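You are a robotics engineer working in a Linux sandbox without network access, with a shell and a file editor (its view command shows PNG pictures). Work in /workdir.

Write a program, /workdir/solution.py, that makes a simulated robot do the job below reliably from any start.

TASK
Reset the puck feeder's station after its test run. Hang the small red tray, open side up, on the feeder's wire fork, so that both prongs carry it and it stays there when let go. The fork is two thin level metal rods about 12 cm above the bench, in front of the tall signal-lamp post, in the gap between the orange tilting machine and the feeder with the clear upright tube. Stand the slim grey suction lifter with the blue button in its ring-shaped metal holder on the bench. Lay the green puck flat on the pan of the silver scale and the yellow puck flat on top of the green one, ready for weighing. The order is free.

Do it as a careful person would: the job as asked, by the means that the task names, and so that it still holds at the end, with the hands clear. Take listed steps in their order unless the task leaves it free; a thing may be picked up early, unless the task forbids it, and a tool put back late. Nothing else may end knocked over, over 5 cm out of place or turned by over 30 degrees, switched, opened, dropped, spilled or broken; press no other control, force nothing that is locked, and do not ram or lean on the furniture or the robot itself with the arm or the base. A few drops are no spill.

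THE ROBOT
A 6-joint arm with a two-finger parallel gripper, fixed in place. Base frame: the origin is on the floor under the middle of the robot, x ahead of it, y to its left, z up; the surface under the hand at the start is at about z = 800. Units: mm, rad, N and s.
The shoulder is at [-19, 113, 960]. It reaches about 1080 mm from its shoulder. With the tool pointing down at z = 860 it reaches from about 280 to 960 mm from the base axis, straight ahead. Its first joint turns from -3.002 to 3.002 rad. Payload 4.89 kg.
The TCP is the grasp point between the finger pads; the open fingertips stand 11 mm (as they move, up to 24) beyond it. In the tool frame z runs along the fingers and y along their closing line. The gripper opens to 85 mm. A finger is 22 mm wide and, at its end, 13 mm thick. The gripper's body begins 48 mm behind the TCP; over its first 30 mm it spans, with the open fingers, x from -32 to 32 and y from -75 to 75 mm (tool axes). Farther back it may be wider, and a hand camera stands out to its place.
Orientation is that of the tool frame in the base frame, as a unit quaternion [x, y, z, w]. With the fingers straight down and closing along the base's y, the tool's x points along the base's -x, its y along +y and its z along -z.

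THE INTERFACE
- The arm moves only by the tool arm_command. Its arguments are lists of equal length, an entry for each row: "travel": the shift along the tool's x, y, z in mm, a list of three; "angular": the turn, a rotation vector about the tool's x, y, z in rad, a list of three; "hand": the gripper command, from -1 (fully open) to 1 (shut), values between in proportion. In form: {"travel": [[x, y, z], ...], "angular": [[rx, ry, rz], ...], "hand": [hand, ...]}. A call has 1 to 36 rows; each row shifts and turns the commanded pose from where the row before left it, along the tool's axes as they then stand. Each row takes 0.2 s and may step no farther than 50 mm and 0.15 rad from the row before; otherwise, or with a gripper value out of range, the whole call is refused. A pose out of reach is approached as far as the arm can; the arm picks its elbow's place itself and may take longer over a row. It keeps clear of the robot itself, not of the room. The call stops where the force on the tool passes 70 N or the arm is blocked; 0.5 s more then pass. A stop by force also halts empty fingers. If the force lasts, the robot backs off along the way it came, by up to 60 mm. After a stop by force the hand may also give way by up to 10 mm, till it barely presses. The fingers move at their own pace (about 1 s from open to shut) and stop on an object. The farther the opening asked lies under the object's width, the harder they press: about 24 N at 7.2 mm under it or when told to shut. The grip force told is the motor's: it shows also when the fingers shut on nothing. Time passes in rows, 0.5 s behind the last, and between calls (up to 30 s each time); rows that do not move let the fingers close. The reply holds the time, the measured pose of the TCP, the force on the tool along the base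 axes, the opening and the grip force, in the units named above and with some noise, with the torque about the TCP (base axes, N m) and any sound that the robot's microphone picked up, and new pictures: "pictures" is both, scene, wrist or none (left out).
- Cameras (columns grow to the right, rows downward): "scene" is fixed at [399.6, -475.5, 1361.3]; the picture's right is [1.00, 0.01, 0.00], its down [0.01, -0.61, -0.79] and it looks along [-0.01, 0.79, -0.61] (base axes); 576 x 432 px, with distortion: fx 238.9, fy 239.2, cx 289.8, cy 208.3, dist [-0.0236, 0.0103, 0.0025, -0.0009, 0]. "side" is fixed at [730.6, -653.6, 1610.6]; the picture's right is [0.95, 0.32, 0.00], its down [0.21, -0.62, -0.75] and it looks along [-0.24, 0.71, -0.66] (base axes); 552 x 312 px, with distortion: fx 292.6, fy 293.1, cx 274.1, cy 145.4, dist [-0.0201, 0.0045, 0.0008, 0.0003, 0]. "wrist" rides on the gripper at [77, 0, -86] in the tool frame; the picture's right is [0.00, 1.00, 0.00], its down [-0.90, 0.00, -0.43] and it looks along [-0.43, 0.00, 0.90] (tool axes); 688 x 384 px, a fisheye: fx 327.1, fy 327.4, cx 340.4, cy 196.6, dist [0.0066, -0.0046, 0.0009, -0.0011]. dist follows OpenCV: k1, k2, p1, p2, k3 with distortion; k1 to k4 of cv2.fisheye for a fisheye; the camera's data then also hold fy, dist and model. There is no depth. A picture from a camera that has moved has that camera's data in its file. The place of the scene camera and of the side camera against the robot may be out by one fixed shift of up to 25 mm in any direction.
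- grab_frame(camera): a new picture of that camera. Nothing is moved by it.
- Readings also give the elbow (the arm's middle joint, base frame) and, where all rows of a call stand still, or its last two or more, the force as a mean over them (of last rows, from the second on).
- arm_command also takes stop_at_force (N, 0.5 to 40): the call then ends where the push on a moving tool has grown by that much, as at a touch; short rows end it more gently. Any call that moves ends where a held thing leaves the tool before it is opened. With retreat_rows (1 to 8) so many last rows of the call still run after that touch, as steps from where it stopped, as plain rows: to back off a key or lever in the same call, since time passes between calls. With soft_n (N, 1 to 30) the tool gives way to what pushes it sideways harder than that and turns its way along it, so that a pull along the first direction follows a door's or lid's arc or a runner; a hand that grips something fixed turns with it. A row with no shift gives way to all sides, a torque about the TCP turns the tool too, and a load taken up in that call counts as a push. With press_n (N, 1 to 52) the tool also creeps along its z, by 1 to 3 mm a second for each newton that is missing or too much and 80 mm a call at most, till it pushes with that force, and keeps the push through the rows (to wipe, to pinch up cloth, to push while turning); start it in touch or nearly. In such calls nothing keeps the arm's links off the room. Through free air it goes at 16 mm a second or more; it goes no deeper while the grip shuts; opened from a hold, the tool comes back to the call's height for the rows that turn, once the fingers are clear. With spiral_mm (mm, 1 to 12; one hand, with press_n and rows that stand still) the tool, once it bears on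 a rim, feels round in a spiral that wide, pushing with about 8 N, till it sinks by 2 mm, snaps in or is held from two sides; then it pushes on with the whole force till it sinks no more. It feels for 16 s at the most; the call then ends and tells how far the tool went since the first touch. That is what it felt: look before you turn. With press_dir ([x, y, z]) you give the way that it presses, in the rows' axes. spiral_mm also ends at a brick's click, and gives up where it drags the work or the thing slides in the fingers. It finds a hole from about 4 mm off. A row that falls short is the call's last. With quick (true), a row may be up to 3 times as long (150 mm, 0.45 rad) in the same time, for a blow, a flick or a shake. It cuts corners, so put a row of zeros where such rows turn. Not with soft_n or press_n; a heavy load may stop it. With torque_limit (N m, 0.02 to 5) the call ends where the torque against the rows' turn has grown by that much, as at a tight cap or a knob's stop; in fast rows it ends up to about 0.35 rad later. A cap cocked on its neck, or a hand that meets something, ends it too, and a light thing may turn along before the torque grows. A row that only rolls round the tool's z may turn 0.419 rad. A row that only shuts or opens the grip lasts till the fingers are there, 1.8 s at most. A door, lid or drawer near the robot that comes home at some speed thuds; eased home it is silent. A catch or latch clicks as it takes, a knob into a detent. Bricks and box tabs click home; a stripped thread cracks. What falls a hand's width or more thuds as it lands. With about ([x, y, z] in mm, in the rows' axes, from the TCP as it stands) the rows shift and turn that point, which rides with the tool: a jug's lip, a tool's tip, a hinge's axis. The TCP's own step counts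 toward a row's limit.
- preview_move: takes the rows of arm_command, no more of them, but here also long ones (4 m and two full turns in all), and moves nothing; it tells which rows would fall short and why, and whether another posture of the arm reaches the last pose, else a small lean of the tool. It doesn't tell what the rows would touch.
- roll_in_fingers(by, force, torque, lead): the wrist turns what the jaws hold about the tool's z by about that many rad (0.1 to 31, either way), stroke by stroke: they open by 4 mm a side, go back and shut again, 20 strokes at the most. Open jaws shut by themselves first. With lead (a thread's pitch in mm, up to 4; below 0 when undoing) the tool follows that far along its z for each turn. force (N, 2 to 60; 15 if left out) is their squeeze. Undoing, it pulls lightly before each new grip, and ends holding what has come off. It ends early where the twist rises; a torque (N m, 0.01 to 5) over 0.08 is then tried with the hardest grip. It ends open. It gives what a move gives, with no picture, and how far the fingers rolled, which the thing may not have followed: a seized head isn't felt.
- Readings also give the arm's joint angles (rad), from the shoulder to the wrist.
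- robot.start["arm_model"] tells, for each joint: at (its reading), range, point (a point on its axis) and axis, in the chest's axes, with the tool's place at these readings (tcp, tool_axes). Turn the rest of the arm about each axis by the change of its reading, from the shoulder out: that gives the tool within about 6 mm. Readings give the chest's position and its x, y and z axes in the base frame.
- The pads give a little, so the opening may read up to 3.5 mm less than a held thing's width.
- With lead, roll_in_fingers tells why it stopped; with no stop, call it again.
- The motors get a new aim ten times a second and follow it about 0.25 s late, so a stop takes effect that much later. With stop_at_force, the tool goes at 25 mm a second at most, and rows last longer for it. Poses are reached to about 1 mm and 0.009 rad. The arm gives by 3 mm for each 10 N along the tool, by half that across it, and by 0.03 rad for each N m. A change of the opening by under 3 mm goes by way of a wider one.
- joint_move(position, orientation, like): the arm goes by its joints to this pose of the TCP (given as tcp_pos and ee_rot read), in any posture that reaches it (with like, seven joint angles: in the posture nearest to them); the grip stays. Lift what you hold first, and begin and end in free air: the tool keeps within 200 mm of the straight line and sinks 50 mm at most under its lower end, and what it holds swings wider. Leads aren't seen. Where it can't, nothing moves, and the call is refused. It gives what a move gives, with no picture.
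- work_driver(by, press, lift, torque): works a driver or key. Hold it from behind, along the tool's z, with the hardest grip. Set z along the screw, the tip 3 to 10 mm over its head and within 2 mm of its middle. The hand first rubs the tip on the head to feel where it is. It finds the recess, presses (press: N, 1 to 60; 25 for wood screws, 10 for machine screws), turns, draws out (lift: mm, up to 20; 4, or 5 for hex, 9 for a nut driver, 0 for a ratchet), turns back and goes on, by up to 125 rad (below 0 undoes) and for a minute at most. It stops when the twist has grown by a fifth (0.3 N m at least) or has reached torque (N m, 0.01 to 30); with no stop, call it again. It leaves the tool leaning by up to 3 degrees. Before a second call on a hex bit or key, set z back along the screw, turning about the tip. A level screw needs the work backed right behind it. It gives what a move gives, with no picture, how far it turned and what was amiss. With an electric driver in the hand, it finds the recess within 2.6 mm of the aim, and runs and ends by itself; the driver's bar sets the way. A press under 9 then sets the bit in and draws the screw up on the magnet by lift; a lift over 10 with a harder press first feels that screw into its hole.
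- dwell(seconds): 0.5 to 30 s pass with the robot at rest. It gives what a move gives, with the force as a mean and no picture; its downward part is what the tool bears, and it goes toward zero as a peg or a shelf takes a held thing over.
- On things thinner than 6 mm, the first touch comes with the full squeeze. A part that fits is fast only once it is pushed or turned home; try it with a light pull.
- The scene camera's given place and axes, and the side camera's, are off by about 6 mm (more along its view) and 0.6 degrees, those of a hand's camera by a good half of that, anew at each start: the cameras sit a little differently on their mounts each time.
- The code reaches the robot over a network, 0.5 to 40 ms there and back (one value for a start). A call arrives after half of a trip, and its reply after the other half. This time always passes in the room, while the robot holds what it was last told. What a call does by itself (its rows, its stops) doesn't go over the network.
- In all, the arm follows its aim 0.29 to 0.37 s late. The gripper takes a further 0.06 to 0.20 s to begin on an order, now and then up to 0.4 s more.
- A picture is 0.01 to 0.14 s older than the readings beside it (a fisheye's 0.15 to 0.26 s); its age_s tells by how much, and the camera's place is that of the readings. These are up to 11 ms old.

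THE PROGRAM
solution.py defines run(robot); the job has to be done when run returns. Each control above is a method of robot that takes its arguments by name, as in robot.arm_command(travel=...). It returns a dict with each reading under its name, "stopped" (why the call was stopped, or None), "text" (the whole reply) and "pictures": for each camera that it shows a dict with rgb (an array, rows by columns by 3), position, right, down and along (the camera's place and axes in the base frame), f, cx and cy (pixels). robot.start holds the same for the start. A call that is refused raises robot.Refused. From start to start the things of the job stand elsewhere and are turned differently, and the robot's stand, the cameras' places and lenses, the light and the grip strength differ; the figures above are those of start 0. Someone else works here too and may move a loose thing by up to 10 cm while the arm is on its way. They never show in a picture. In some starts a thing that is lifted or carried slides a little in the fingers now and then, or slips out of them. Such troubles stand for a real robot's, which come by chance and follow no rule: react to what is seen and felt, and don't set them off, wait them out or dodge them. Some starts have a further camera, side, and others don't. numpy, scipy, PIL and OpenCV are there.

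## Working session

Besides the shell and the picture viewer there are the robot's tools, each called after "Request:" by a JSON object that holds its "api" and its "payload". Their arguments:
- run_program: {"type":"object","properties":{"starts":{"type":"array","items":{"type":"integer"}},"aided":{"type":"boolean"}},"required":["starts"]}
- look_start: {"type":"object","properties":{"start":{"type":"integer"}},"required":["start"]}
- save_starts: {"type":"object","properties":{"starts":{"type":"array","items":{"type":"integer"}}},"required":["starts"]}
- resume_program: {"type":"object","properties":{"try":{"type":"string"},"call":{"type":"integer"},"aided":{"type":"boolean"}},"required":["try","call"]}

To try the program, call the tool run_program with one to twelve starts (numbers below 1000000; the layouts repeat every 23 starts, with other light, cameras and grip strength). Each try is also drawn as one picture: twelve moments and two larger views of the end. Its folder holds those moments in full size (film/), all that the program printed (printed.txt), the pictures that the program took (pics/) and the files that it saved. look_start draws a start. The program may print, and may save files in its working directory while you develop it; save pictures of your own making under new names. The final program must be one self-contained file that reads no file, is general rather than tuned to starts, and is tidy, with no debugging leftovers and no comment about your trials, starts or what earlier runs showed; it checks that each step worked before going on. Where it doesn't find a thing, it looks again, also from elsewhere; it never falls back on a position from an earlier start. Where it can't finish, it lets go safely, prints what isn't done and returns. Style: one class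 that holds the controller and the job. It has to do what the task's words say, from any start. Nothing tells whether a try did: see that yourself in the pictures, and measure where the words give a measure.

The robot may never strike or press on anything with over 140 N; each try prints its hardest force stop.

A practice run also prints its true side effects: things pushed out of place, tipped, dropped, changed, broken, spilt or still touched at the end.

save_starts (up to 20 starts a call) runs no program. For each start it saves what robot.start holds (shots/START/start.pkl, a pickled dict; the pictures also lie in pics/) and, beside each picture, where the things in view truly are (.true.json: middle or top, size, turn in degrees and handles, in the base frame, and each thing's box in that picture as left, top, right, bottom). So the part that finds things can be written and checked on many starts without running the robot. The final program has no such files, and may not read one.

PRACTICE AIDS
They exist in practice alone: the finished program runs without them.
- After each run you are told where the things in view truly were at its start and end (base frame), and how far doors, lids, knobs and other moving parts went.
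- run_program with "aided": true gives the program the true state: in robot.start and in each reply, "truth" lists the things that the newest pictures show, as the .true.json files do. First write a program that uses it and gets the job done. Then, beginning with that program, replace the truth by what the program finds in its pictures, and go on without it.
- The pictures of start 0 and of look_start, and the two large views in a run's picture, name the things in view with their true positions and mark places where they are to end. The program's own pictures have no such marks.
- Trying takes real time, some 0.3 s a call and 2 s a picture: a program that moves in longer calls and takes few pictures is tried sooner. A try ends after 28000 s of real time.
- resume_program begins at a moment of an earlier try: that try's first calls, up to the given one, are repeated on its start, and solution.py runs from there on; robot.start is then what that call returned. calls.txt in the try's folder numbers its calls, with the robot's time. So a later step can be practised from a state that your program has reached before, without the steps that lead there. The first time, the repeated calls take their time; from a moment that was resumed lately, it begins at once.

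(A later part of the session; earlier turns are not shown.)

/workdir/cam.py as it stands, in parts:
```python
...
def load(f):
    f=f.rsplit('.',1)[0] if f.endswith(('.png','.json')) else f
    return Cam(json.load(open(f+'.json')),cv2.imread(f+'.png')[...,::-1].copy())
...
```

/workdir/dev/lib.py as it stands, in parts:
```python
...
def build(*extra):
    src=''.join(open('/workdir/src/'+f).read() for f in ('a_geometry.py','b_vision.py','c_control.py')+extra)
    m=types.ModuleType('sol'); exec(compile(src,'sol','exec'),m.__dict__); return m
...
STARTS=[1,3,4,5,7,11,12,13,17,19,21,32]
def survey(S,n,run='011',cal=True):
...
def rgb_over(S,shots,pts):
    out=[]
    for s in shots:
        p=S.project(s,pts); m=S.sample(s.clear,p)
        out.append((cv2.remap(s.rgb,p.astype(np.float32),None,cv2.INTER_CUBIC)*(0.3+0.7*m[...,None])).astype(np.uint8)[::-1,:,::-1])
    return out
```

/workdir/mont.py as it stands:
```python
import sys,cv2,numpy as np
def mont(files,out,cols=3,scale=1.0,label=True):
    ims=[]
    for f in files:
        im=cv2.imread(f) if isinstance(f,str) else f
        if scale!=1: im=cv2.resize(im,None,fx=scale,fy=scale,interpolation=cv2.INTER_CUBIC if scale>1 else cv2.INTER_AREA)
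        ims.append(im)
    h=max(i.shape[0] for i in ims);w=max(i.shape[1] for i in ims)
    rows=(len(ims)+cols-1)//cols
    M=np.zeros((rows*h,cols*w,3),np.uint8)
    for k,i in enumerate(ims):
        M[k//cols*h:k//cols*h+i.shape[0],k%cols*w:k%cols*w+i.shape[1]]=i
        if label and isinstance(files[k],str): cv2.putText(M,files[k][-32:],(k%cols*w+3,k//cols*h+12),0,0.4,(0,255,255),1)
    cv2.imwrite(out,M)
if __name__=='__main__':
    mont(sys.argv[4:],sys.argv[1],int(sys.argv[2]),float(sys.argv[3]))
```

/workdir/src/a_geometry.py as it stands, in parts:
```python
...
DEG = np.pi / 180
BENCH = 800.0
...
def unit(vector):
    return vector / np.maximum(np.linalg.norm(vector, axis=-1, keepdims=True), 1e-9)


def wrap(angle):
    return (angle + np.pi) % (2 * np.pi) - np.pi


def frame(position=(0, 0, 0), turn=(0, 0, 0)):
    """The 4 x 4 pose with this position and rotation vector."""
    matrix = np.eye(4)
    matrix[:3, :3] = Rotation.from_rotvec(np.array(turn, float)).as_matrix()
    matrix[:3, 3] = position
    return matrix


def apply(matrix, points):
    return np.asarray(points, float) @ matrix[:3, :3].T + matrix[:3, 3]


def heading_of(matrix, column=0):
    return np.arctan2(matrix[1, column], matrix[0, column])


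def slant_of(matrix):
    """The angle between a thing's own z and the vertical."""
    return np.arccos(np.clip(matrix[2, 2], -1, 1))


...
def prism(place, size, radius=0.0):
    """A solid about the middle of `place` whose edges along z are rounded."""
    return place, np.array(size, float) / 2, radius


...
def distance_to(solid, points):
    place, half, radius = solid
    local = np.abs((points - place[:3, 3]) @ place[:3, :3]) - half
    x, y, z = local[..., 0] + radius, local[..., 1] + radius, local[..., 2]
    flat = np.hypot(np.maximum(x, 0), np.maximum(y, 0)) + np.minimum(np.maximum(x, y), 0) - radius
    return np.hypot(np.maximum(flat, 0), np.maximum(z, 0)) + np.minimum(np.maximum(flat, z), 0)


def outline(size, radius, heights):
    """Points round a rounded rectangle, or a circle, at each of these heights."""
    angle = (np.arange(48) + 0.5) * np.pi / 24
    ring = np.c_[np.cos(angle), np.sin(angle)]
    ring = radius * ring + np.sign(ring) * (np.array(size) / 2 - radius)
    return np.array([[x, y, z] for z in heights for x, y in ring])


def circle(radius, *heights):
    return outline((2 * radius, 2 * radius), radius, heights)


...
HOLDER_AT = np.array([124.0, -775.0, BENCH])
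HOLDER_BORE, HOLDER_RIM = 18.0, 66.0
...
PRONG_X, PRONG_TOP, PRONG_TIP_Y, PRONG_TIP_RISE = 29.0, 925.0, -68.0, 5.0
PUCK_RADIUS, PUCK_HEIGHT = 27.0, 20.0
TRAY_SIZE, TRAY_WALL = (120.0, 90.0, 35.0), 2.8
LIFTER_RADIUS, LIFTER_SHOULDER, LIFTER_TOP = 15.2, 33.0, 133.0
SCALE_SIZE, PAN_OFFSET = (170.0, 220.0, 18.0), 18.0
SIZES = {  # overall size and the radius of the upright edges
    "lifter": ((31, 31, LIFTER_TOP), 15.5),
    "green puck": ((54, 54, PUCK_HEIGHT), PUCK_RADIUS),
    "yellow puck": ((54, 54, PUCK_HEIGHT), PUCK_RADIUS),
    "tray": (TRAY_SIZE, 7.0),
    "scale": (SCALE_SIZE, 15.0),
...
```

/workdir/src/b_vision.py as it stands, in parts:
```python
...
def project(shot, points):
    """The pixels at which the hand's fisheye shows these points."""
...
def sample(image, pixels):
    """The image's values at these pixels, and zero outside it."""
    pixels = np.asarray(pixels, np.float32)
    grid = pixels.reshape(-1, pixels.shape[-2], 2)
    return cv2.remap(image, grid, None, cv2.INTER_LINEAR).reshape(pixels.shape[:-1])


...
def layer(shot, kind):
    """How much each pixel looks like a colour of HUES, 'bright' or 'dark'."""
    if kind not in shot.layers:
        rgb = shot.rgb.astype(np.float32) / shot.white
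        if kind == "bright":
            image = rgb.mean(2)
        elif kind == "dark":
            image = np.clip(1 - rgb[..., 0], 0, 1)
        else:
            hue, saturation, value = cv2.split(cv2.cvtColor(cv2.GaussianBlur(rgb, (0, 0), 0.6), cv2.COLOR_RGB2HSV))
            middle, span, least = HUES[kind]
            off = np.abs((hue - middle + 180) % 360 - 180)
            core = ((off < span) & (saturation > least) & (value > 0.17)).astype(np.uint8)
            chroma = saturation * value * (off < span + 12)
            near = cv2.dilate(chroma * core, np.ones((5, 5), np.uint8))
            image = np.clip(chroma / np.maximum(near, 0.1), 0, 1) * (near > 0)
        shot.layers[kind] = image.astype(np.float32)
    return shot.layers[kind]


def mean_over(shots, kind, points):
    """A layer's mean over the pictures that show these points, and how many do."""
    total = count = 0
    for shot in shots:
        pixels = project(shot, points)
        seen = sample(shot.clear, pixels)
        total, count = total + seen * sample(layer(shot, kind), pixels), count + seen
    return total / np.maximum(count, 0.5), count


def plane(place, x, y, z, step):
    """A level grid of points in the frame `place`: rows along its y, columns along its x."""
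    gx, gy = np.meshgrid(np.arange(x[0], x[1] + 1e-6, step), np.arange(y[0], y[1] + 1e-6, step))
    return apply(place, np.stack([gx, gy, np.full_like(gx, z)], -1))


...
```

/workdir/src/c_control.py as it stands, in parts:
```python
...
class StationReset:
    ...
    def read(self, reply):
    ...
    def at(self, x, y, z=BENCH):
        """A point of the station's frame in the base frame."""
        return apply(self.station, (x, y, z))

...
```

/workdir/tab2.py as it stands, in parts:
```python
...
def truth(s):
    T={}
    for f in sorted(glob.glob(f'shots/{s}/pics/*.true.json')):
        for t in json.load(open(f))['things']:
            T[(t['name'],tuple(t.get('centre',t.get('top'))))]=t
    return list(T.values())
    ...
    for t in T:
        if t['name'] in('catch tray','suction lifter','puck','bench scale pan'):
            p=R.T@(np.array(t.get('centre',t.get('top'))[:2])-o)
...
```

View /workdir/pics/m.png

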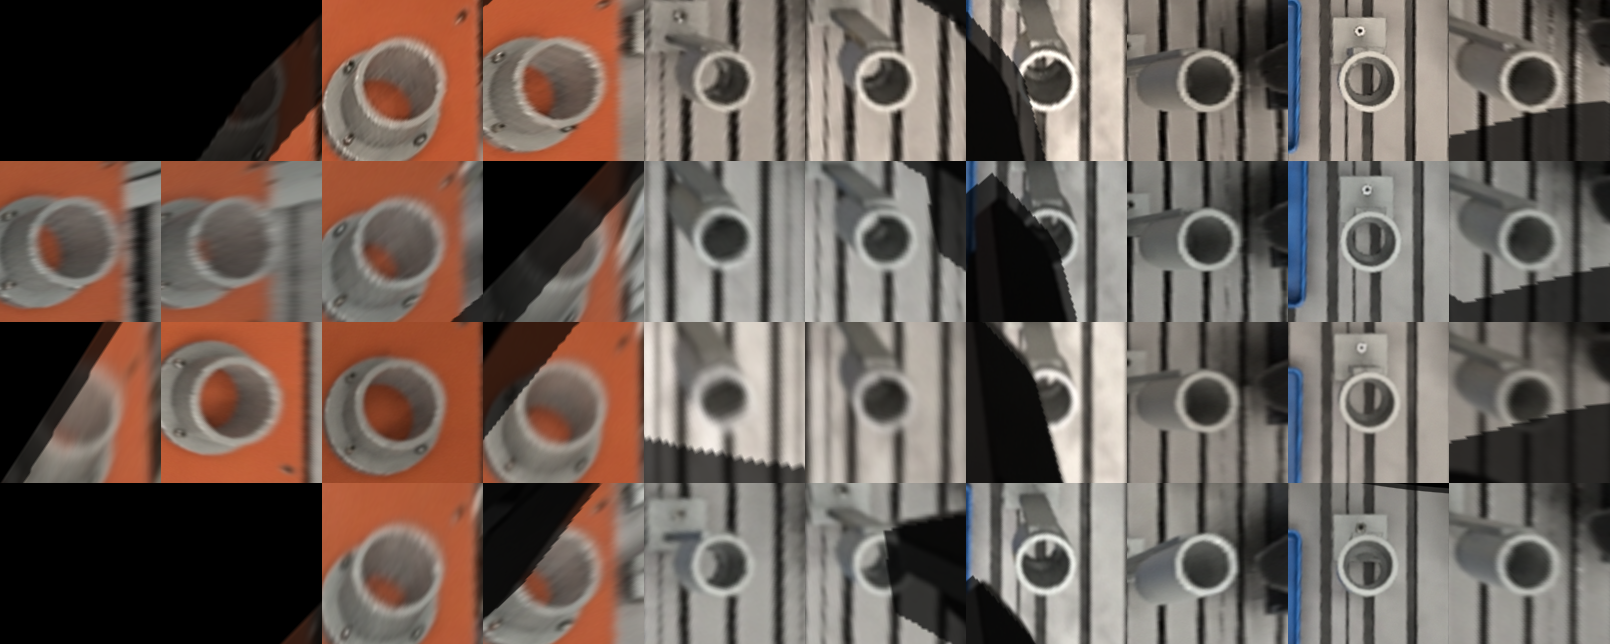

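```bash
cd /workdir; cat >> src/b_vision.py <<'E'


def stencil(size, radius, step, bands, turn=0.0):
    """A filter that weighs bands (from, to, weight) of the distance outward from a rounded rectangle."""
    reach = step * np.ceil((np.hypot(*size) / 2 + bands[-1][1]) / step)
    grid = plane(frame(turn=(0, 0, -turn)), (-reach, reach), (-reach, reach), 0, step)
    outward = distance_to(prism(np.eye(4), (*size, 1e4), radius), grid)
    masks = [(outward >= low) & (outward < high) for low, high, _ in bands]
    return sum(band[2] * mask / mask.sum() for band, mask in zip(bands, masks)).astype(np.float32)


def best_match(image, grid, kernel):
    """The point of the grid at which a filter answers most, and that answer."""
    answer = cv2.filter2D(image.astype(np.float32), -1, kernel)
    row, column = np.unravel_index(answer.argmax(), answer.shape)
    near = np.s_[max(row - 2, 0):row + 3, max(column - 2, 0):column + 3]
    weights = np.maximum(answer[near] - np.median(answer[near]), 1e-9)
    return np.average(grid[near].reshape(-1, 3), 0, weights.ravel()), answer.max()


def holder_ring(shots, station, reach, step):
    """The middle of the holder's bright rim, and how plainly it shows."""
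    x, y, _ = HOLDER_AT
    grid = plane(station, (x - reach, x + reach), (y - reach, y + reach), BENCH + HOLDER_RIM, step)
    bright, _ = mean_over(shots, "bright", grid)
    ring = stencil((2 * HOLDER_BORE,) * 2, HOLDER_BORE, step, [(-5, -1, -0.6), (0.5, 3.5, 1), (5, 9, -0.4)])
    return best_match(bright, grid, ring)


def outline_edges(shot, kind, body, place, reach):
    """Points of a convex body's outline, their normals, and the nearby edge pixels (nan where none shows)."""
    sight = apply(place, body) - shot.camera[:3, 3]
    ahead = unit(sight.mean(0))
    flat = sight @ np.linalg.svd(ahead[None])[2][1:].T / np.maximum(sight @ ahead, 1)[:, None]
    order = cv2.convexHull(flat.astype(np.float32), returnPoints=False).ravel()
    order = np.r_[order, order[0]]
    along = np.r_[0, np.cumsum(np.linalg.norm(np.diff(flat[order], axis=0), axis=1))]
    marks = np.linspace(0, along[-1], int(np.clip(along[-1] * shot.focal[0] / 3, 16, 120)), endpoint=False)
    points = np.stack([np.interp(marks, along, column) for column in body[order].T], -1)
    pixels = project(shot, apply(place, points))
    normals = unit(np.roll(pixels, 1, 0) - np.roll(pixels, -1, 0))[:, ::-1] * (1, -1)
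    normals *= np.sign((normals * (pixels - pixels.mean(0))).sum())
    steps = np.arange(-reach - 2, reach + 2.1, 0.5)
    probes = pixels[:, None] + steps[:, None] * normals[:, None]
    seen = sample(shot.clear, probes).min(1) > 0.9
    values = sample(layer(shot, kind), probes)
    drop = cv2.filter2D(values, -1, np.array([[1, 1, 1, 1, 0, -1, -1, -1, -1]], np.float32) / 4)[:, 3:-3]
    steps = steps[3:-3]
    peak = (drop * (1 - 0.3 * np.abs(steps) / reach))[:, 1:-1].argmax(1) + 1
    before, top, after = (drop[np.arange(len(peak)), peak + k] for k in (-1, 0, 1))
    offset = steps[peak] + np.clip(0.25 * (before - after) / np.minimum(before - 2 * top + after, -1e-6), -0.5, 0.5)
    offset[top < 0.15] = np.nan
    return points[seen], normals[seen], (pixels + offset[:, None] * normals)[seen]


def fit_outline(shots, parts, pose_of, spread, reaches=(12, 6, 3, 2)):
    """Fit a thing's convex parts (layer, points) to the pictures' edges.

    pose_of(values) gives its pose, and `spread` how far each value is likely to be from zero.
    Returns the pose, the share of its outline in view that lies on an edge, and the number of such points.
    """
    values = np.zeros(len(spread))
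    for reach in reaches:
        found = [(shot, *outline_edges(shot, kind, body, pose_of(values), reach))
                 for shot in shots for kind, body in parts]

        def misses(values):
            place = pose_of(values)
            return np.concatenate([((project(shot, apply(place, points)) - edges) * normals).sum(1)
                                   for shot, points, normals, edges in found])

        values = least_squares(lambda v: np.r_[np.nan_to_num(misses(v)), v / spread], values,
                               loss="cauchy", f_scale=reach / 3, x_scale=spread, max_nfev=12).x
    hits = np.abs(misses(values)) < 1.5
    return pose_of(values), hits.sum() / max(len(hits), 1), hits.sum()
E
cat > dev/e7.py <<'E'
import sys,time; sys.path.insert(0,'dev')
from lib import *
S=build(); D=S.DEG
for n in STARTS:
    j,A,B,F=survey(S,n,cal=False); true=j.at(*S.HOLDER_AT[:2],866); inv=np.linalg.inv(j.station)
    rough=pickle.load(open(f'runs/011_start{n}/survey.pkl','rb'))[3]
    p0,s0=S.holder_ring(A,rough,130,1.5)
    p1,s1=S.holder_ring(A+B[:3],rough,130,1.5)
    far=rough@S.frame((0,250,0)); _,s3=S.holder_ring(A,far,130,1.5); _,s4=S.holder_ring(A+B[:3],far,130,1.5)
    for s in A+B+F: s.camera=s.given@j.mount
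    p2,s2=S.holder_ring(B,j.station,40,0.5)
    e=lambda p:np.round((S.apply(inv,p)-S.apply(inv,true))[:2],1)
    print(n,e(p0),'%.2f/%.2f'%(s0,s3),e(p1),'%.2f/%.2f'%(s1,s4),e(p2),'%.2f'%s2)
E
python3 dev/e7.py
```

```text
1 [-0.8 -3.8] 0.28/0.07 [-1.1 -1.5] 0.32/0.06 [ 1.  -0.7] 0.63
3 [-6.8  4.3] 0.29/0.06 [-7.3  4.4] 0.25/0.05 [ 0.4 -0.1] 0.59
4 [-0.7 -4.2] 0.41/0.10 [-0.9 -3.9] 0.40/0.09 [1.3 0.5] 0.54
5 [ 1.7 -0.8] 0.40/0.10 [ 1.6 -1. ] 0.43/0.06 [-0.2 -1.5] 0.55
7 [-1.5 -7.1] 0.30/0.07 [-1.4 -7.1] 0.30/0.05 [ 0.1 -1.5] 0.55
11 [-5.5  4.2] 0.25/0.09 [-5.   4.2] 0.23/0.06 [0.6 0.2] 0.48
12 [-4.3 -0.7] 0.31/0.06 [-3.7  1.2] 0.28/0.06 [-0.9 -0.9] 0.54
13 [-1.5 -4.7] 0.17/0.09 [-1.5 -3.7] 0.24/0.05 [ 0.  -0.7] 0.56
17 [ 6.3 -4.5] 0.28/0.06 [ 4.8 -3.8] 0.24/0.05 [ 0.  -0.9] 0.46
19 [-8.   0.4] 0.34/0.07 [-8.   0.2] 0.28/0.04 [ 0.5 -0.6] 0.57
21 [ 1.9 -3.1] 0.23/0.06 [ 1.5 -2.5] 0.22/0.05 [-0.3  0. ] 0.54
32 [ 5.3 -4.4] 0.36/0.05 [ 4.9 -4.6] 0.33/0.05 [ 0.5 -0.1] 0.56
```

```bash
cd /workdir; cat > dev/e8.py <<'E'
import sys,time; sys.path.insert(0,'dev')
from lib import *
S=build(); D=S.DEG; C=[]
for n in STARTS:
    j,A,B,F=survey(S,n)
    L=[t for t in tab2.truth(n) if t['name']=='suction lifter'][0]; c=np.array(L['centre']); c[2]=800
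    for s in B+F:
        v=s.camera[:3,3]-(c+(0,0,70)); d=np.linalg.norm(v); el=np.arcsin(v[2]/d)
        if S.sample(s.clear,S.project(s,c+np.array([[0,0,0],[0,0,130.]]))).min()>0.9: C.append((d/np.cos(el)**2,d,el,n,s,c,v))
C.sort(key=lambda x:x[0]); ims=[]
for _,d,el,n,s,c,v in C[:9]:
    r=S.unit(np.cross([0,0,1.],v)); u,w=np.meshgrid(np.arange(-25,25,0.25),np.arange(-15,150,0.25))
    g=c+u[...,None]*r+w[...,None]*np.array([0,0,1.])
    im=rgb_over(S,[s],g)[0].copy(); im=np.clip(255*(im/255.)**0.6,0,255).astype(np.uint8)
    for z in range(0,141,10): cv2.line(im,(0,int((150-z)*4)),(8,int((150-z)*4)),(0,255,255)); cv2.putText(im,str(z),(9,int((150-z)*4)+3),0,0.3,(0,255,255))
    cv2.putText(im,'%d d%d el%d'%(n,d,el/D),(40,12),0,0.45,(0,255,255)); ims.append(im)
mont(ims,'pics/m.png',9)
E
python3 dev/e8.py; ls runs/005_start0/pics | grep wrist | grep png | tr '\n' ' '
```

```text
000_wrist.png 010_wrist.png 013_wrist.png 019_wrist.png 023_wrist.png 026_wrist.png 030_wrist.png 033_wrist.png 037_wrist.png 040_wrist.png 044_wrist.png 047_wrist.png 051_wrist.png 054_wrist.png 058_wrist.png 061_wrist.png 065_wrist.png 068_wrist.png 072_wrist.png 
```

View /workdir/pics/m.png

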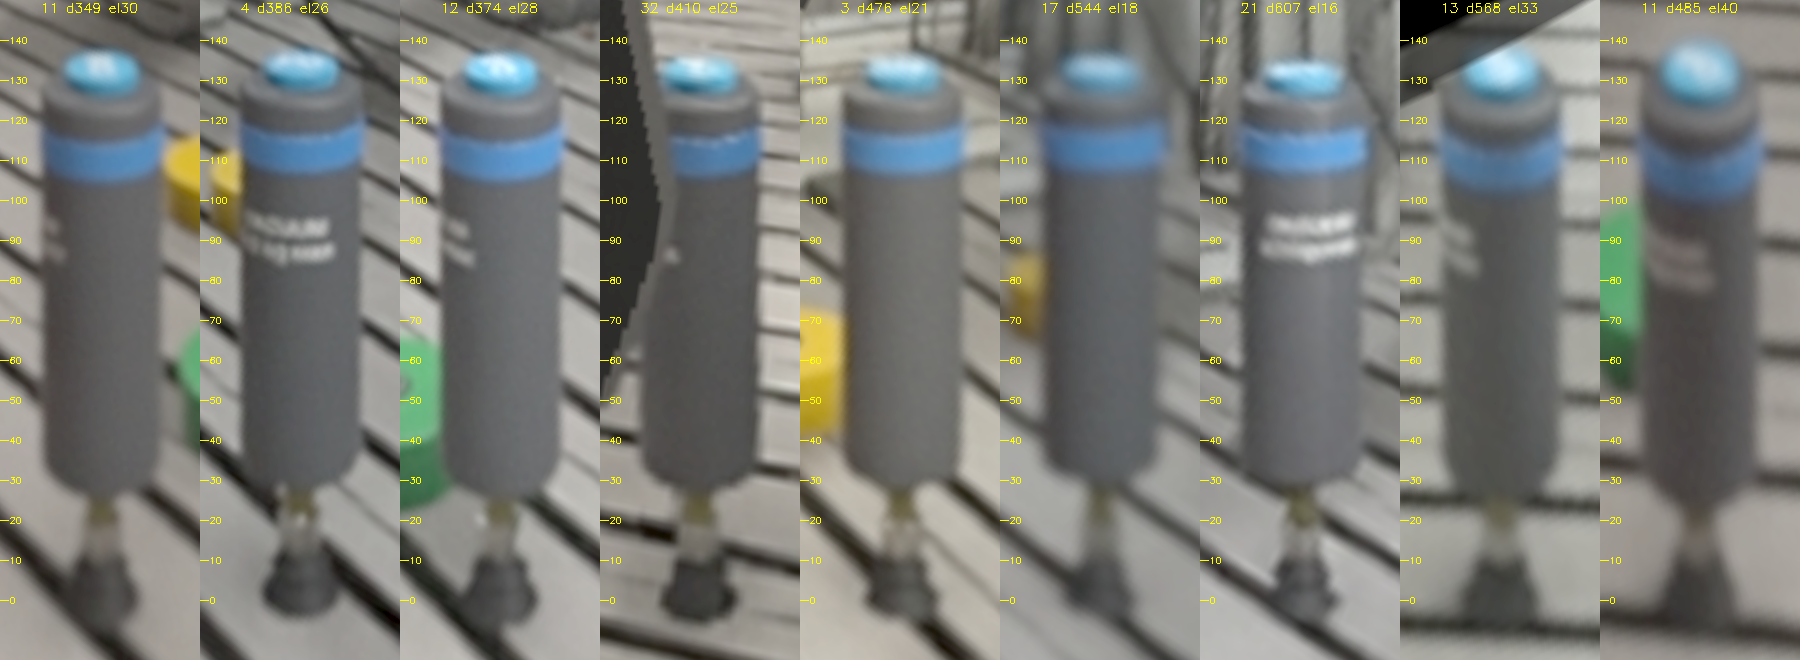

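```bash
cd /workdir; cat >> src/a_geometry.py <<'E'
PUCK = circle(PUCK_RADIUS, 0, PUCK_HEIGHT)
PARTS = {  # the convex parts whose outlines show in a layer of a picture
    "lifter": [("dark", np.r_[circle(12, 33.5, 129), circle(15, 38, 125)]), ("blue", circle(15.3, 113.5, 123.5)),
               ("dark", np.r_[circle(9, 0, 2), circle(6, 12)]), ("blue", circle(9.3, 129, LIFTER_TOP))],
    "green puck": [("green", PUCK)],
    "yellow puck": [("yellow", PUCK)],
    "tray": [("red", outline(TRAY_SIZE[:2], 7, (0, TRAY_SIZE[2])))],
    "block tray": [("blue", outline((200, 140), 8, (0, 15)))],
}
E
cat >> src/b_vision.py <<'E'


def best_flat(shots, kind, size, radius, area, heights):
    """Where a level patch of this colour, size and corner radius shows best: (how well, its middle, its turn)."""
    station, x, y = area
    turns = np.arange(0, 180, 15) * DEG if size[0] != size[1] else [0.0]
    kernels = [stencil(size, radius, 4.0, [(-100, -2, 1), (6, 18, -1)], turn) for turn in turns]
    found = []
    for height in heights:
        grid = plane(station, x, y, BENCH + height, 4.0)
        colour, _ = mean_over(shots, kind, grid, least=min(len(shots), 2))
        for turn, kernel in zip(turns, kernels):
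            middle, answer = best_match(colour, grid, kernel)
            found.append((answer, middle, turn + heading_of(station)))
    return max(found, key=lambda match: match[0])


def fit_free(shots, name, place, spread):
    """Fit a thing about a first guess; `spread` holds its likely shifts and turns along its own axes."""
    middle = frame((0, 0, SIZES[name][0][2] / 2))
    return fit_outline(shots, PARTS[name], lambda v: place @ middle @ frame(v[:3], v[3:]) @ np.linalg.inv(middle),
                       np.maximum(spread, 1e-5))
E
python3 - <<'E'
p='/workdir/src/b_vision.py'; s=open(p).read()
s=s.replace('def mean_over(shots, kind, points):','def mean_over(shots, kind, points, least=1):').replace('return total / np.maximum(count, 0.5), count','return total / np.maximum(count, least), count')
open(p,'w').write(s)
E
cat > dev/e9.py <<'E'
import sys,time; sys.path.insert(0,'dev')
from lib import *
S=build(); D=S.DEG
np.set_printoptions(suppress=True,linewidth=200)
for n in STARTS:
    j,A,B,F=survey(S,n); T=tab2.truth(n); area=(j.station,*S.WORK_AREA); out=[str(n)]; t0=time.time()
    for name,kind,tn,hs in(('green puck','green','puck',(15,35,55)),('yellow puck','yellow','puck',(15,35,55)),('tray','red','catch tray',(25,)),('lifter','blue','suction lifter',(15,125))):
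        size,r=S.SIZES[name]
        if name=='lifter': size,r=(26,26),13
        sc,m,turn=S.best_flat(A+B,kind,size[:2],r,area,hs)
        z=0
        P,share,cnt=S.fit_free(B,name,S.frame(np.r_[m[:2],800],(0,0,turn)),[10,10,10,.1,.1,.2 if name=='tray' else 0])
        c=S.apply(P,(0,0,64.5 if name=='lifter' else S.SIZES[name][0][2]/2))
        tt=[t for t in T if t['name']==tn]
        if not tt: continue
        t=min(tt,key=lambda t:np.linalg.norm(t['centre']-c))
        out.append('%s %.2f z%d %s tilt%.1f %s sh%.2f'%(name[:2],sc,m[2],np.round(c-t['centre'],1),S.slant_of(P)/D,'yaw%.1f'%(S.wrap(2*(S.heading_of(P)-(t['yaw']+90)*D))/2/D) if name=='tray' else '',share))
    print(' | '.join(out),'%.1fs'%(time.time()-t0))
E
python3 dev/e9.py
```

```text
1 | gr 0.69 z814 [1.4 0.1 0.8] tilt2.4  sh1.00 | ye 0.70 z814 [1.3 0.4 0.7] tilt2.1  sh0.99 | tr 0.83 z825 [ 1.3 -0.   3.5] tilt2.7 yaw-0.3 sh0.95 | li 0.64 z815 [-141.2 -288.3    3. ] tilt6.6  sh0.11 4.0s
3 | gr 0.73 z815 [ 0.9 -0.3 -0.6] tilt3.3  sh1.00 | ye 0.56 z814 [-0.1 -0.5  0.5] tilt1.8  sh0.90 | tr 0.87 z825 [ 1.1  1.2 -1.8] tilt7.2 yaw-0.6 sh0.98 | li 0.64 z815 [-321.6  -24.     2.5] tilt4.2  sh0.12 4.3s
4 | gr 0.74 z815 [ 1.7 -0.1  0. ] tilt2.9  sh1.00 | ye 0.66 z815 [ 1.4  1.1 -0.1] tilt2.1  sh0.85 | tr 0.84 z825 [1.2 0.2 2.1] tilt2.9 yaw0.2 sh1.00 | li 0.65 z814 [-277.9   10.6   -8.6] tilt3.5  sh0.13 4.4s
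5 | gr 0.79 z814 [-1.1 -0.6 -0.4] tilt1.9  sh0.98 | ye 0.73 z815 [-1.2 -0.3 -0.8] tilt2.6  sh0.96 | tr 0.83 z825 [-1.9 -0.5  1.6] tilt3.6 yaw-0.2 sh0.99 | li 0.64 z815 [-127.6 -134.     4.6] tilt3.0  sh0.13 4.3s
7 | gr 0.77 z814 [-0.5 -1.  -0.6] tilt2.4  sh1.00 | ye 0.71 z814 [-0.7 -1.2 -0.9] tilt2.2  sh0.99 | tr 0.84 z824 [ 0.2  0.4 -2.6] tilt1.4 yaw-0.6 sh1.00 | li 0.64 z815 [-358.1  210.1    4.3] tilt2.1  sh0.15 4.0s
11 | gr 0.63 z814 [ 1.   0.2 -0.6] tilt1.2  sh0.77 | ye 0.73 z814 [ 0.2  0.1 -0.8] tilt2.7  sh0.99 | tr 0.75 z824 [ 1.1 -0.1 -0.2] tilt4.4 yaw-1.0 sh0.99 | li 0.63 z814 [-180.2 -326.6    2.6] tilt4.5  sh0.14 3.9s
12 | gr 0.78 z815 [ 0.6 -0.3 -0.3] tilt2.0  sh0.93 | ye 0.75 z815 [-0.3 -0.6 -0.2] tilt2.9  sh1.00 | tr 0.77 z824 [ 0.7 -0.8  1.9] tilt2.8 yaw0.5 sh1.00 | li 0.64 z815 [ 101.4 -107.3    7.5] tilt3.6  sh0.14 3.8s
13 | gr 0.73 z814 [-0.4 -0.7 -1.1] tilt2.6  sh1.00 | ye 0.67 z814 [-0.  -0.7 -0.9] tilt0.7  sh0.98 | tr 0.85 z824 [ 0.1 -0.6  0.1] tilt3.2 yaw0.1 sh0.99 | li 0.63 z815 [-210.3  213.3    3.2] tilt4.8  sh0.15 4.4s
17 | gr 0.72 z814 [ 0.3 -0.5 -0.1] tilt1.6  sh0.91 | ye 0.58 z814 [ 0.1 -0.9  0.3] tilt2.0  sh0.80 | tr 0.69 z824 [ 1.5 -0.2  1.1] tilt1.7 yaw0.1 sh0.99 | li 0.63 z815 [  82.  -184.7   10.3] tilt1.7  sh0.13 4.3s
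19 | gr 0.72 z815 [ 0.3 -0.4  0.5] tilt1.1  sh0.99 | ye 0.74 z814 [ 1.1 -1.3  1.6] tilt1.4  sh0.99 | tr 0.75 z825 [1.  0.3 1.7] tilt0.9 yaw0.4 sh0.96 | li 0.64 z925 [ 0.5 -0.   0.7] tilt0.9  sh0.56 3.7s
21 | gr 0.76 z815 [ 0.5 -0.2 -0.9] tilt1.2  sh0.97 | ye 0.72 z814 [ 0.1 -0.1 -0.9] tilt2.1  sh1.00 | tr 0.76 z824 [ 0.8 -0.4 -0.1] tilt0.7 yaw0.0 sh0.96 | li 0.64 z815 [-109.  -264.3   -1.6] tilt3.2  sh0.14 4.1s
32 | gr 0.77 z815 [ 0.4 -0.3 -0.3] tilt2.2  sh0.91 | ye 0.69 z814 [-0.2 -0.6  0.2] tilt1.8  sh0.99 | tr 0.73 z825 [-0.2 -0.3  2.2] tilt2.2 yaw0.2 sh1.00 | li 0.64 z814 [-350.1    3.2    2.9] tilt4.5  sh0.13 4.0s
```

```bash
cd /workdir; cat > dev/e10.py <<'E'
import sys,time; sys.path.insert(0,'dev')
from lib import *
from scipy.optimize import minimize
S=build(); D=S.DEG
np.set_printoptions(suppress=True,linewidth=200,precision=2)
data={'tray':[],'green puck':[],'yellow puck':[],'lifter':[],'block tray':[]}
for n in STARTS:
    j,A,B,F=survey(S,n); T=tab2.truth(n)
    for t in T:
        nm={'catch tray':'tray','suction lifter':'lifter','block tray':'block tray'}.get(t['name'])
        if t['name']=='puck':
            g=S.mean_over(B,'green',np.array([t['centre']])+[[18,0,10],[0,18,10],[-18,0,10]])[0].mean(); nm='green puck' if g>0.3 else 'yellow puck'
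        if nm:
            P=S.frame(np.r_[t['centre'][:2],800],(0,0,(t['yaw']+(90 if nm=='tray' else 0))*D))
            P,_,_=S.fit_free(B,nm,P,[3,3,0,0,0,0.02]); data[nm].append((B,P))
def fit(nm,kind,make,x0):
    x=np.array(x0,float)
    for it in range(4):
        J=[];r=[]
        def res(x):
            return None
        # numeric: offsets as a function of shape
        def offs(x):
            o=[]
            for B,P in data[nm]:
                for s in B:
                    pts,nor,ed=S.outline_edges(s,kind,make(x),P,4)
                    d=((S.project(s,S.apply(P,pts))-ed)*nor).sum(1); o.append(d)
            d=np.concatenate(o); return np.mean(np.log1p((np.where(np.isnan(d),3,d)/0.7)**2))
        R=minimize(offs,x,method='Nelder-Mead',options=dict(maxfev=90,initial_simplex=np.r_[[x],x+np.eye(len(x))*(2 if it==0 else 0.7)])); x=R.x
        print(nm,x,R.fun)
        if it==1: break
fit('tray','red',lambda x:np.r_[S.outline((x[0],x[1]),x[2],(x[5],)),S.outline((x[0]-x[3],x[1]-x[3]),x[4],(0,))],[120,90,8,4,8,35])
fit('green puck','green',lambda x:np.r_[S.circle(x[0],x[2]),S.circle(x[1],0)],[27,27,20])
fit('yellow puck','yellow',lambda x:np.r_[S.circle(x[0],x[2]),S.circle(x[1],0)],[27,27,20])
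fit('block tray','blue',lambda x:S.outline((x[0],x[1]),8,(0,x[2])),[200,140,16])
E
time python3 dev/e10.py
```

```text
tray [120.42  90.24   8.58   1.5    7.07  34.02] 0.4063645593381148
tray [120.43  90.3    8.56   1.61   7.02  34.07] 0.40281816467668635
green puck [26.9  26.7  19.29] 0.3959610996022932
green puck [26.9  26.7  19.31] 0.3952439425941153
yellow puck [26.77 26.79 19.67] 0.4055667915849211
yellow puck [26.77 26.79 19.67] 0.40550902125271887
block tray [199.42 139.94  16.21] 0.6374759383647194
block tray [199.45 139.98  16.11] 0.6370162225282976
real	2m12.374s
user	2m10.215s
sys	0m3.520s
```

```bash
cd /workdir; python3 - <<'E'
p='/workdir/src/a_geometry.py'; s=open(p).read()
s=s.replace('PUCK = circle(PUCK_RADIUS, 0, PUCK_HEIGHT)','PUCK = np.r_[circle(PUCK_RADIUS, 1, PUCK_HEIGHT - 1), circle(PUCK_RADIUS - 1, 0, PUCK_HEIGHT)]')
s=s.replace('''outline(TRAY_SIZE[:2], 7, (0, TRAY_SIZE[2])))],''','''np.r_[outline((120.3, 90.3), 8.5, (2, 34.3)), outline((117, 87), 7, (0,))])],''')
s=s.replace('outline((200, 140), 8, (0, 15))','outline((200, 140), 8, (0, 16))').replace('"tray": (TRAY_SIZE, 7.0)','"tray": (TRAY_SIZE, 8.5)')
open(p,'w').write(s)
p='/workdir/src/b_vision.py'; s=open(p).read()
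s=s.replace('''            image = np.clip(1 - rgb[..., 0], 0, 1)
''','''            image = np.clip(1 - rgb.max(2), 0, 1)
        elif kind == "edges":
            grey = np.log(cv2.GaussianBlur(rgb.mean(2), (0, 0), 0.8) + 0.15)
            image = np.clip(np.hypot(cv2.Sobel(grey, -1, 1, 0), cv2.Sobel(grey, -1, 0, 1)) * 2 - 0.15, 0, 1)
''').replace("""'bright' or 'dark'.\"\"\"""","""'bright', 'dark' or 'edges'.\"\"\"""")
old=s[s.index('def best_flat'):s.index('def fit_free')]
new='''def best_flat(shots, kind, name, bands, area, heights, turn_step=15):
    """Where a level thing shows best in a layer: how well, and the pose of its middle at that height."""
    size, radius = SIZES[name]
    turns = np.arange(0, 180, turn_step) * DEG if size[0] != size[1] else [0.0]
    kernels = [stencil(size[:2], radius, 4.0, bands, turn) for turn in turns]
    found = []
    for height in heights:
        grid = plane(*area, BENCH + height, 4.0)
        image, _ = mean_over(shots, kind, grid, least=min(len(shots), 2))
        for turn, kernel in zip(turns, kernels):
            middle, answer = best_match(image, grid, kernel)
            found.append((answer, frame(middle, (0, 0, turn + heading_of(area[0])))))
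    return max(found, key=lambda match: match[0])


def find_scale(shots, area):
    """The scale is a smooth plate among the slots; its y points away from the display and the tare button."""
    answer, place = best_flat(shots, "edges", "scale", [(-200, -6, -1.5), (-3, 3, 1)], area, [SCALE_SIZE[2]], 5)
    ends = [mean_over(shots, "edges", plane(place, (-70, 70), (y - 14, y + 14), 0, 2.0))[0].mean() for y in (-86, 86)]
    turn = np.pi if ends[1] > ends[0] else 0.0
    return place @ frame((0, 0, -SCALE_SIZE[2]), (0, 0, turn)) if answer > 0.2 else None


def lifter_guess(shots, area):
    """The likeliest pose of the lifter, standing or lying: a blue spot at the end of a dark body."""
    spot_filter = stencil((26, 26), 13, 4.0, [(-13, -2, 1), (6, 18, -1)])
    lying = [frame(turn=(0, 0, turn)) @ frame(turn=(0, np.pi / 2, 0)) for turn in np.arange(0, 360, 10) * DEG]
    found = []
    for height, attitudes in ((LIFTER_HEAD + 4, [np.eye(4)]), (LIFTER_RADIUS, lying)):
        grid = plane(*area, BENCH + height, 4.0)
        spot = cv2.filter2D(mean_over(shots, "blue", grid, least=min(len(shots), 2))[0], -1, spot_filter).ravel()
        best = np.argsort(spot)[-300:]
        heads = grid.reshape(-1, 3)[best]
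        for attitude in attitudes:
            body = heads[:, None] - np.outer((22, 42, 62, 80), attitude[:3, 2])
            score = np.minimum(spot[best], 0.45) * np.sort(mean_over(shots, "dark", body)[0])[:, :2].mean(1)
            score += 0.05 * spot[best]
            found.append((score.max(), frame(heads[score.argmax()]) @ attitude @ frame((0, 0, -LIFTER_HEAD))))
    return max(found, key=lambda match: match[0])


'''
s=s.replace(old,new); open(p,'w').write(s)
p='/workdir/src/a_geometry.py'; s=open(p).read()
s=s.replace("LIFTER_RADIUS, LIFTER_SHOULDER, LIFTER_TOP = 15.2, 33.0, 133.0","LIFTER_RADIUS, LIFTER_SHOULDER, LIFTER_HEAD, LIFTER_TOP = 15.0, 33.5, 123.0, 133.0"); open(p,'w').write(s)
E
cat > dev/e9.py <<'E'
import sys,time; sys.path.insert(0,'dev')
from lib import *
S=build(); D=S.DEG; ims=[]
np.set_printoptions(suppress=True,linewidth=200)
for n in STARTS:
    j,A,B,F=survey(S,n); T=tab2.truth(n); area=(j.station,*S.WORK_AREA); out=[str(n)]; t0=time.time()
    sc,P0=S.lifter_guess(A+B,area)
    P,share,cnt=S.fit_free(B,'lifter',P0,[10,10,10,.1,.1,0])
    t=[t for t in T if t['name']=='suction lifter'][0]
    out.append('li %.2f %s tilt %.1f sh %.2f'%(sc,np.round(S.apply(P,(0,0,64))-t['centre'],1),S.slant_of(P)/D,share))
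    t=[t for t in T if t['name']=='bench scale pan'][0]
    for sh in (A+B,B[-2:],B[-1:]):
        a,_=S.best_flat(sh,"edges","scale",[(-200,-6,-1.5),(-3,3,1)],area,[18],5)
        P=S.find_scale(sh,area)
        out.append('sc %.2f %s %.0f'%(a,np.round(S.apply(P,(0,18,18))-t['top'],1),S.wrap(S.heading_of(P)-t['yaw']*D)/D) if P is not None else 'sc %.2f none'%a)
    print(' | '.join(out),'%.1fs'%(time.time()-t0))
    if n in(1,4,11,12,17,21):
        ims+=rgb_over(S,F,S.plane(j.station,(-70,70),(-110,100),923,0.7))
mont(ims,'pics/m.png',9)
E
python3 dev/e9.py
```

```text
1 | li 0.30 [ 1.   0.2 -0.6] tilt 0.2 sh 0.61 | sc 0.70 [-1.   2.1  0. ] 0 | sc 0.70 [-1.1  1.   0. ] 0 | sc 0.70 [-1.2  1.   0. ] 0 4.3s
3 | li 0.28 [-164.3  -98.   -34.7] tilt 91.5 sh 0.22 | sc 0.70 [1.2 0.5 0. ] 0 | sc 0.69 [0.6 0.4 0. ] 0 | sc 0.70 [0.8 0.8 0. ] 0 4.9s
4 | li 0.25 [ 1.2  0.2 -0.7] tilt 0.3 sh 0.56 | sc 0.74 [2.8 1.5 0. ] 0 | sc 0.74 [2.1 1.4 0. ] 0 | sc 0.72 [2.1 1.6 0. ] 0 4.0s
5 | li 0.32 [-214.1   29.2  -63.1] tilt 81.2 sh 0.29 | sc 0.64 [-0.   0.4  0. ] 0 | sc 0.50 [0.  0.6 0. ] 0 | sc 0.61 [-0.   0.8  0. ] 0 4.5s
7 | li 0.33 [ -0.6  -1.6 -30.1] tilt 3.7 sh 0.36 | sc 0.68 [-0.2 -0.6  0. ] 0 | sc 0.64 [0.3 0.7 0. ] 0 | sc 0.64 [0.5 1.  0. ] 0 4.7s
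11 | li 0.25 [ 0.7  0.4 -2. ] tilt 0.2 sh 0.56 | sc 0.74 [0.6 2.9 0. ] 0 | sc 0.70 [-0.3  2.4  0. ] 0 | sc 0.73 [-0.4  1.9  0. ] 0 4.1s
12 | li 0.24 [ 0.1 -0.4 -1.6] tilt 0.1 sh 0.56 | sc 0.73 [-0.9  0.7  0. ] 0 | sc 0.75 [-1.4 -0.6  0. ] 0 | sc 0.73 [-1.3 -0.5  0. ] 0 3.9s
13 | li 0.29 [ 0.6 -0.7 -2.7] tilt 1.2 sh 0.66 | sc 0.67 [ 0.1 -0.1  0. ] 0 | sc 0.56 [-0.3 -0.2  0. ] 0 | sc 0.68 [-0.3 -0.   0. ] 0 4.2s
17 | li 0.29 [ 0.4 -0.5 -0.6] tilt 0.7 sh 0.62 | sc 0.67 [0.2 0.4 0. ] 0 | sc 0.50 [ 0.4 -0.5  0. ] 0 | sc 0.61 [ 0.2 -0.3  0. ] 0 4.4s
19 | li 0.29 [ 0.5 -0.2  0.3] tilt 0.9 sh 0.54 | sc 0.67 [-0.3  1.1  0. ] 0 | sc 0.56 [-0.3  0.3  0. ] 0 | sc 0.63 [-0.3  0.6  0. ] 0 4.1s
21 | li 0.29 [-175.2 -220.4  -59.7] tilt 79.3 sh 0.23 | sc 0.66 [0.2 0.4 0. ] 0 | sc 0.57 [-0.6 -0.6  0. ] 0 | sc 0.70 [-0.7  0.   0. ] 0 4.5s
32 | li 0.30 [ 0.4  0.2 -1.1] tilt 0.1 sh 0.59 | sc 0.67 [0.2 0.4 0. ] 0 | sc 0.68 [-0.2 -0.1  0. ] 0 | sc 0.68 [-0.4  0.2  0. ] 0 3.7s
```

View /workdir/pics/m.png

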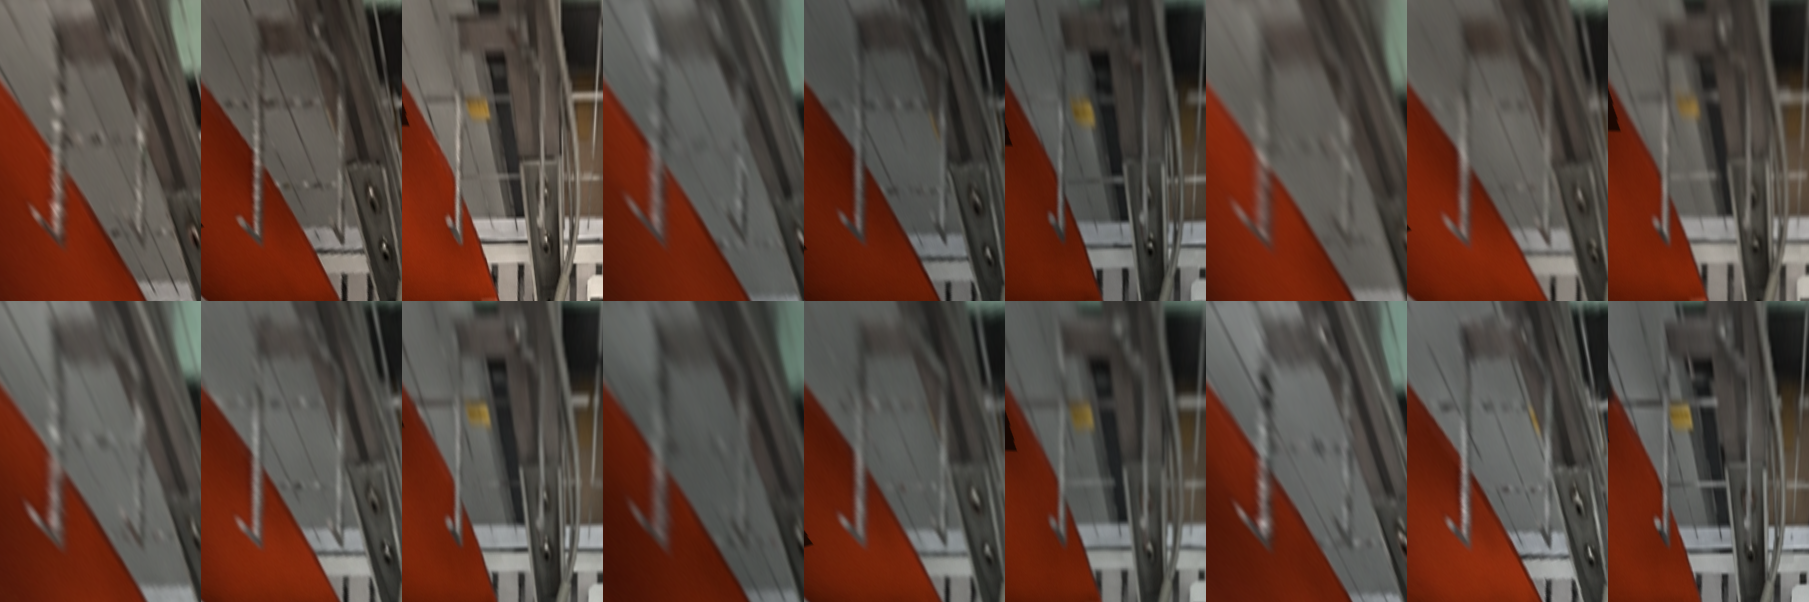

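```bash
cd /workdir; python3 - <<'E'
p='/workdir/src/b_vision.py'; s=open(p).read()
old=s[s.index('def lifter_guess'):s.index('def fit_free')]
new='''def lifter_guesses(shots, area):
    """The likeliest poses of the lifter, standing and lying: a blue spot at the end of a slim dark body."""
    spot_filter = stencil((26, 26), 13, 4.0, [(-13, -2, 1), (6, 18, -1)])
    lying = [frame(turn=(0, 0, turn)) @ frame(turn=(0, np.pi / 2, 0)) for turn in np.arange(0, 360, 10) * DEG]
    probes = np.array([[(0, side, -down) for down in (22, 42, 62, 80)] for side in (-9, 0, 9, -24, 24)])
    for height, attitudes in ((LIFTER_HEAD + 4, [np.eye(4)]), (LIFTER_RADIUS, lying)):
        grid = plane(*area, BENCH + height, 4.0)
        spot = cv2.filter2D(mean_over(shots, "blue", grid, least=min(len(shots), 2))[0], -1, spot_filter).ravel()
        best = np.argsort(spot)[-400:]
        heads, found = grid.reshape(-1, 3)[best], []
        for attitude in attitudes:
            dark, _ = mean_over(shots, "dark", heads[:, None, None] + apply(attitude, probes))
            body = dark[:, :3].mean(2).min(1) + dark[:, :3].mean(1).min(1) - dark[:, 3:].mean((1, 2))
            score = np.minimum(spot[best], 0.3 + 0.2 * spot[best]) * body
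            found.append((score.max(), frame(heads[score.argmax()]) @ attitude @ frame((0, 0, -LIFTER_HEAD))))
        yield max(found, key=lambda match: match[0])[1]


def prong_offset(shots, station):
    """How far along the station's x the fork's two bright rods lie from where they are expected, or None."""
    grid = plane(station, (-60, 60), (-54, 20), PRONG_TOP - 2, 0.5)
    profile = np.median(mean_over(shots, "bright", grid)[0], 0)
    across = np.linspace(-60, 60, len(profile))
    offsets = np.arange(-20, 20, 0.25)
    rods = [np.interp(offsets + x, across, profile) for x in PRONG_X * np.array([[-1], [1]]).repeat(3) + (0, -4, 4) * 2]
    ridges = np.minimum(rods[0] - (rods[1] + rods[2]) / 2, rods[3] - (rods[4] + rods[5]) / 2)
    print('ridge',ridges.max(),ridges[np.abs(offsets-offsets[ridges.argmax()])>4].max())
    return offsets[ridges.argmax()] if ridges.max() > 0.03 else None


'''
s=s.replace(old,new)
s=s.replace('''        values = least_squares(lambda v: np.r_[np.nan_to_num(misses(v)), v / spread], values,
                               loss="cauchy", f_scale=reach / 3, x_scale=spread, max_nfev=12).x
''','''        def costs(values):
            off = np.nan_to_num(misses(values))
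            return np.r_[off / (1 + (3 * off / reach) ** 2) ** 0.35, values / spread]

        values = least_squares(costs, values, x_scale=spread, max_nfev=12).x
''')
open(p,'w').write(s)
E
cat > dev/e9.py <<'E'
import sys,time; sys.path.insert(0,'dev')
from lib import *
S=build(); D=S.DEG; ims=[]
np.set_printoptions(suppress=True,linewidth=200)
for n in STARTS:
    j,A,B,F=survey(S,n); T=tab2.truth(n); area=(j.station,*S.WORK_AREA); out=[str(n)]; t0=time.time()
    t=[t for t in T if t['name']=='suction lifter'][0]
    for P0 in S.lifter_guesses(A+B,area):
        P,share,cnt=S.fit_free(A+B,'lifter',P0,[5,5,2,.05,.05,0])
        out.append('%s %s tilt %.1f sh %.2f'%(np.round(S.apply(P0,(0,0,64))-t['centre'],1),np.round(S.apply(P,(0,0,64))-t['centre'],1),S.slant_of(P)/D,share))
    out.append(str(S.prong_offset(F[-2:],j.station)))
    print(' | '.join(out),'%.1fs'%(time.time()-t0))
E
python3 dev/e9.py
```

```text
ridge 0.26732903718948364 0.00882364809513092
1 | [6.2 2.9 4. ] [0.9 0.1 0.1] tilt 0.2 sh 0.66 | [ -91.6 -195.4  -49. ] [ -88.6 -195.5  -49.3] tilt 84.4 sh 0.17 | -1.5 6.1s
ridge 0.21824878454208374 0.02151256799697876
3 | [0.3 4.2 4. ] [-0.  -0.4 -0.3] tilt 0.2 sh 0.62 | [-229.2  -76.1  -49. ] [-230.9  -81.4  -46.9] tilt 83.3 sh 0.17 | -1.5 6.2s
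ridge 0.2137247622013092 0.013596579432487488
4 | [12.8 -1.3  4. ] [ 1.4  0.2 -0. ] tilt 0.5 sh 0.61 | [-216.2  -22.3  -49. ] [-223.   -23.5  -49.9] tilt 92.8 sh 0.18 | -2.25 5.4s
ridge 0.25637972354888916 0.00972604751586914
5 | [-0.7  3.1  4. ] [-2.2 -0.4  0.6] tilt 0.6 sh 0.67 | [-125.   -57.9  -49. ] [-125.1  -62.7  -43. ] tilt 85.7 sh 0.27 | -2.25 5.6s
ridge 0.2722003906965256 0.015280812978744507
7 | [-16.   15.2   4. ] [ -9.8  11.2 -10.7] tilt 4.3 sh 0.30 | [-302.8  178.9  -49. ] [-305.   179.9  -45.7] tilt 97.4 sh 0.18 | -1.75 6.4s
ridge 0.21711838245391846 0.022588223218917847
11 | [-2.  6.  4.] [ 0.5  0.4 -1.6] tilt 0.4 sh 0.60 | [ -73.4 -185.8  -49. ] [ -62.7 -191.5  -49.2] tilt 85.6 sh 0.18 | -1.5 5.8s
ridge 0.2357279360294342 0.009370580315589905
12 | [-4.4 -3.8  4. ] [ 0.1 -0.6 -0.8] tilt 0.2 sh 0.60 | [108.3 -69.9 -49. ] [106.7 -68.2 -45.5] tilt 92.8 sh 0.20 | -2.0 6.1s
ridge 0.33005499839782715 0.0134056955575943
13 | [ 5.  -5.5  4. ] [ 0.5 -0.7 -2.2] tilt 1.7 sh 0.67 | [-199.   245.1  -49. ] [-196.3  244.5  -40.4] tilt 92.2 sh 0.14 | -1.0 6.1s
ridge 0.20894558727741241 0.011199399828910828
17 | [  0.4 -24.7   4. ] [ 0.3 -2.1 -0.1] tilt 1.1 sh 0.62 | [ -53.5 -241.3  -49. ] [ -45.9 -225.6  -63.7] tilt 86.3 sh 0.21 | -1.75 5.9s
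ridge 0.23924096673727036 0.010839760303497314
19 | [-14.9 -16.3   4. ] [-11.8 -13.9  -6.3] tilt 3.7 sh 0.21 | [ -77.3 -207.4  -49. ] [ -79.9 -208.3  -29.8] tilt 102.8 sh 0.21 | -1.75 6.1s
ridge 0.25177520513534546 0.033585309982299805
21 | [2. 7. 4.] [-0.1 -0.6 -1.1] tilt 1.3 sh 0.62 | [-174.2 -209.6  -49. ] [-174.5 -210.5  -37. ] tilt 94.2 sh 0.22 | -1.0 5.5s
ridge 0.2947731018066406 0.007440850138664246
32 | [ 9. -2.  4.] [ 0.4  0.1 -0.5] tilt 0.3 sh 0.63 | [-246.4   26.2  -49. ] [-244.4   23.3  -44.3] tilt 82.7 sh 0.16 | -1.0 5.7s
```

```bash
cd /workdir; cat > dev/e11.py <<'E'
import sys,time; sys.path.insert(0,'dev')
from lib import *
S=build(); D=S.DEG; ims=[]
for n in (7,17,19,4,21,11):
    j,A,B,F=survey(S,n); T=tab2.truth(n)
    t=[t for t in T if t['name']=='suction lifter'][0]
    pl=S.frame(np.r_[t['centre'][:2],0],(0,0,S.heading_of(j.station)))
    g=S.plane(pl,(-80,80),(-80,80),927,1.0)
    b,c=S.mean_over(A+B,'blue',g); 
    ims.append(cv2.cvtColor((b[::-1]*255).astype(np.uint8),cv2.COLOR_GRAY2BGR))
    r=rgb_over(S,A+B,g); k=np.argsort([-x.mean() for x in r])[:9]; ims+=[r[i] for i in k]
    print(n,b.max(),c[80,80])
mont(ims,'pics/m.png',10)
E
python3 dev/e11.py
```

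```text
7 0.9229431 6.0
17 0.9187615 6.0
19 0.9675357 5.0
4 0.90112203 8.0
21 0.9158501 6.0
11 0.9112554 9.0
```

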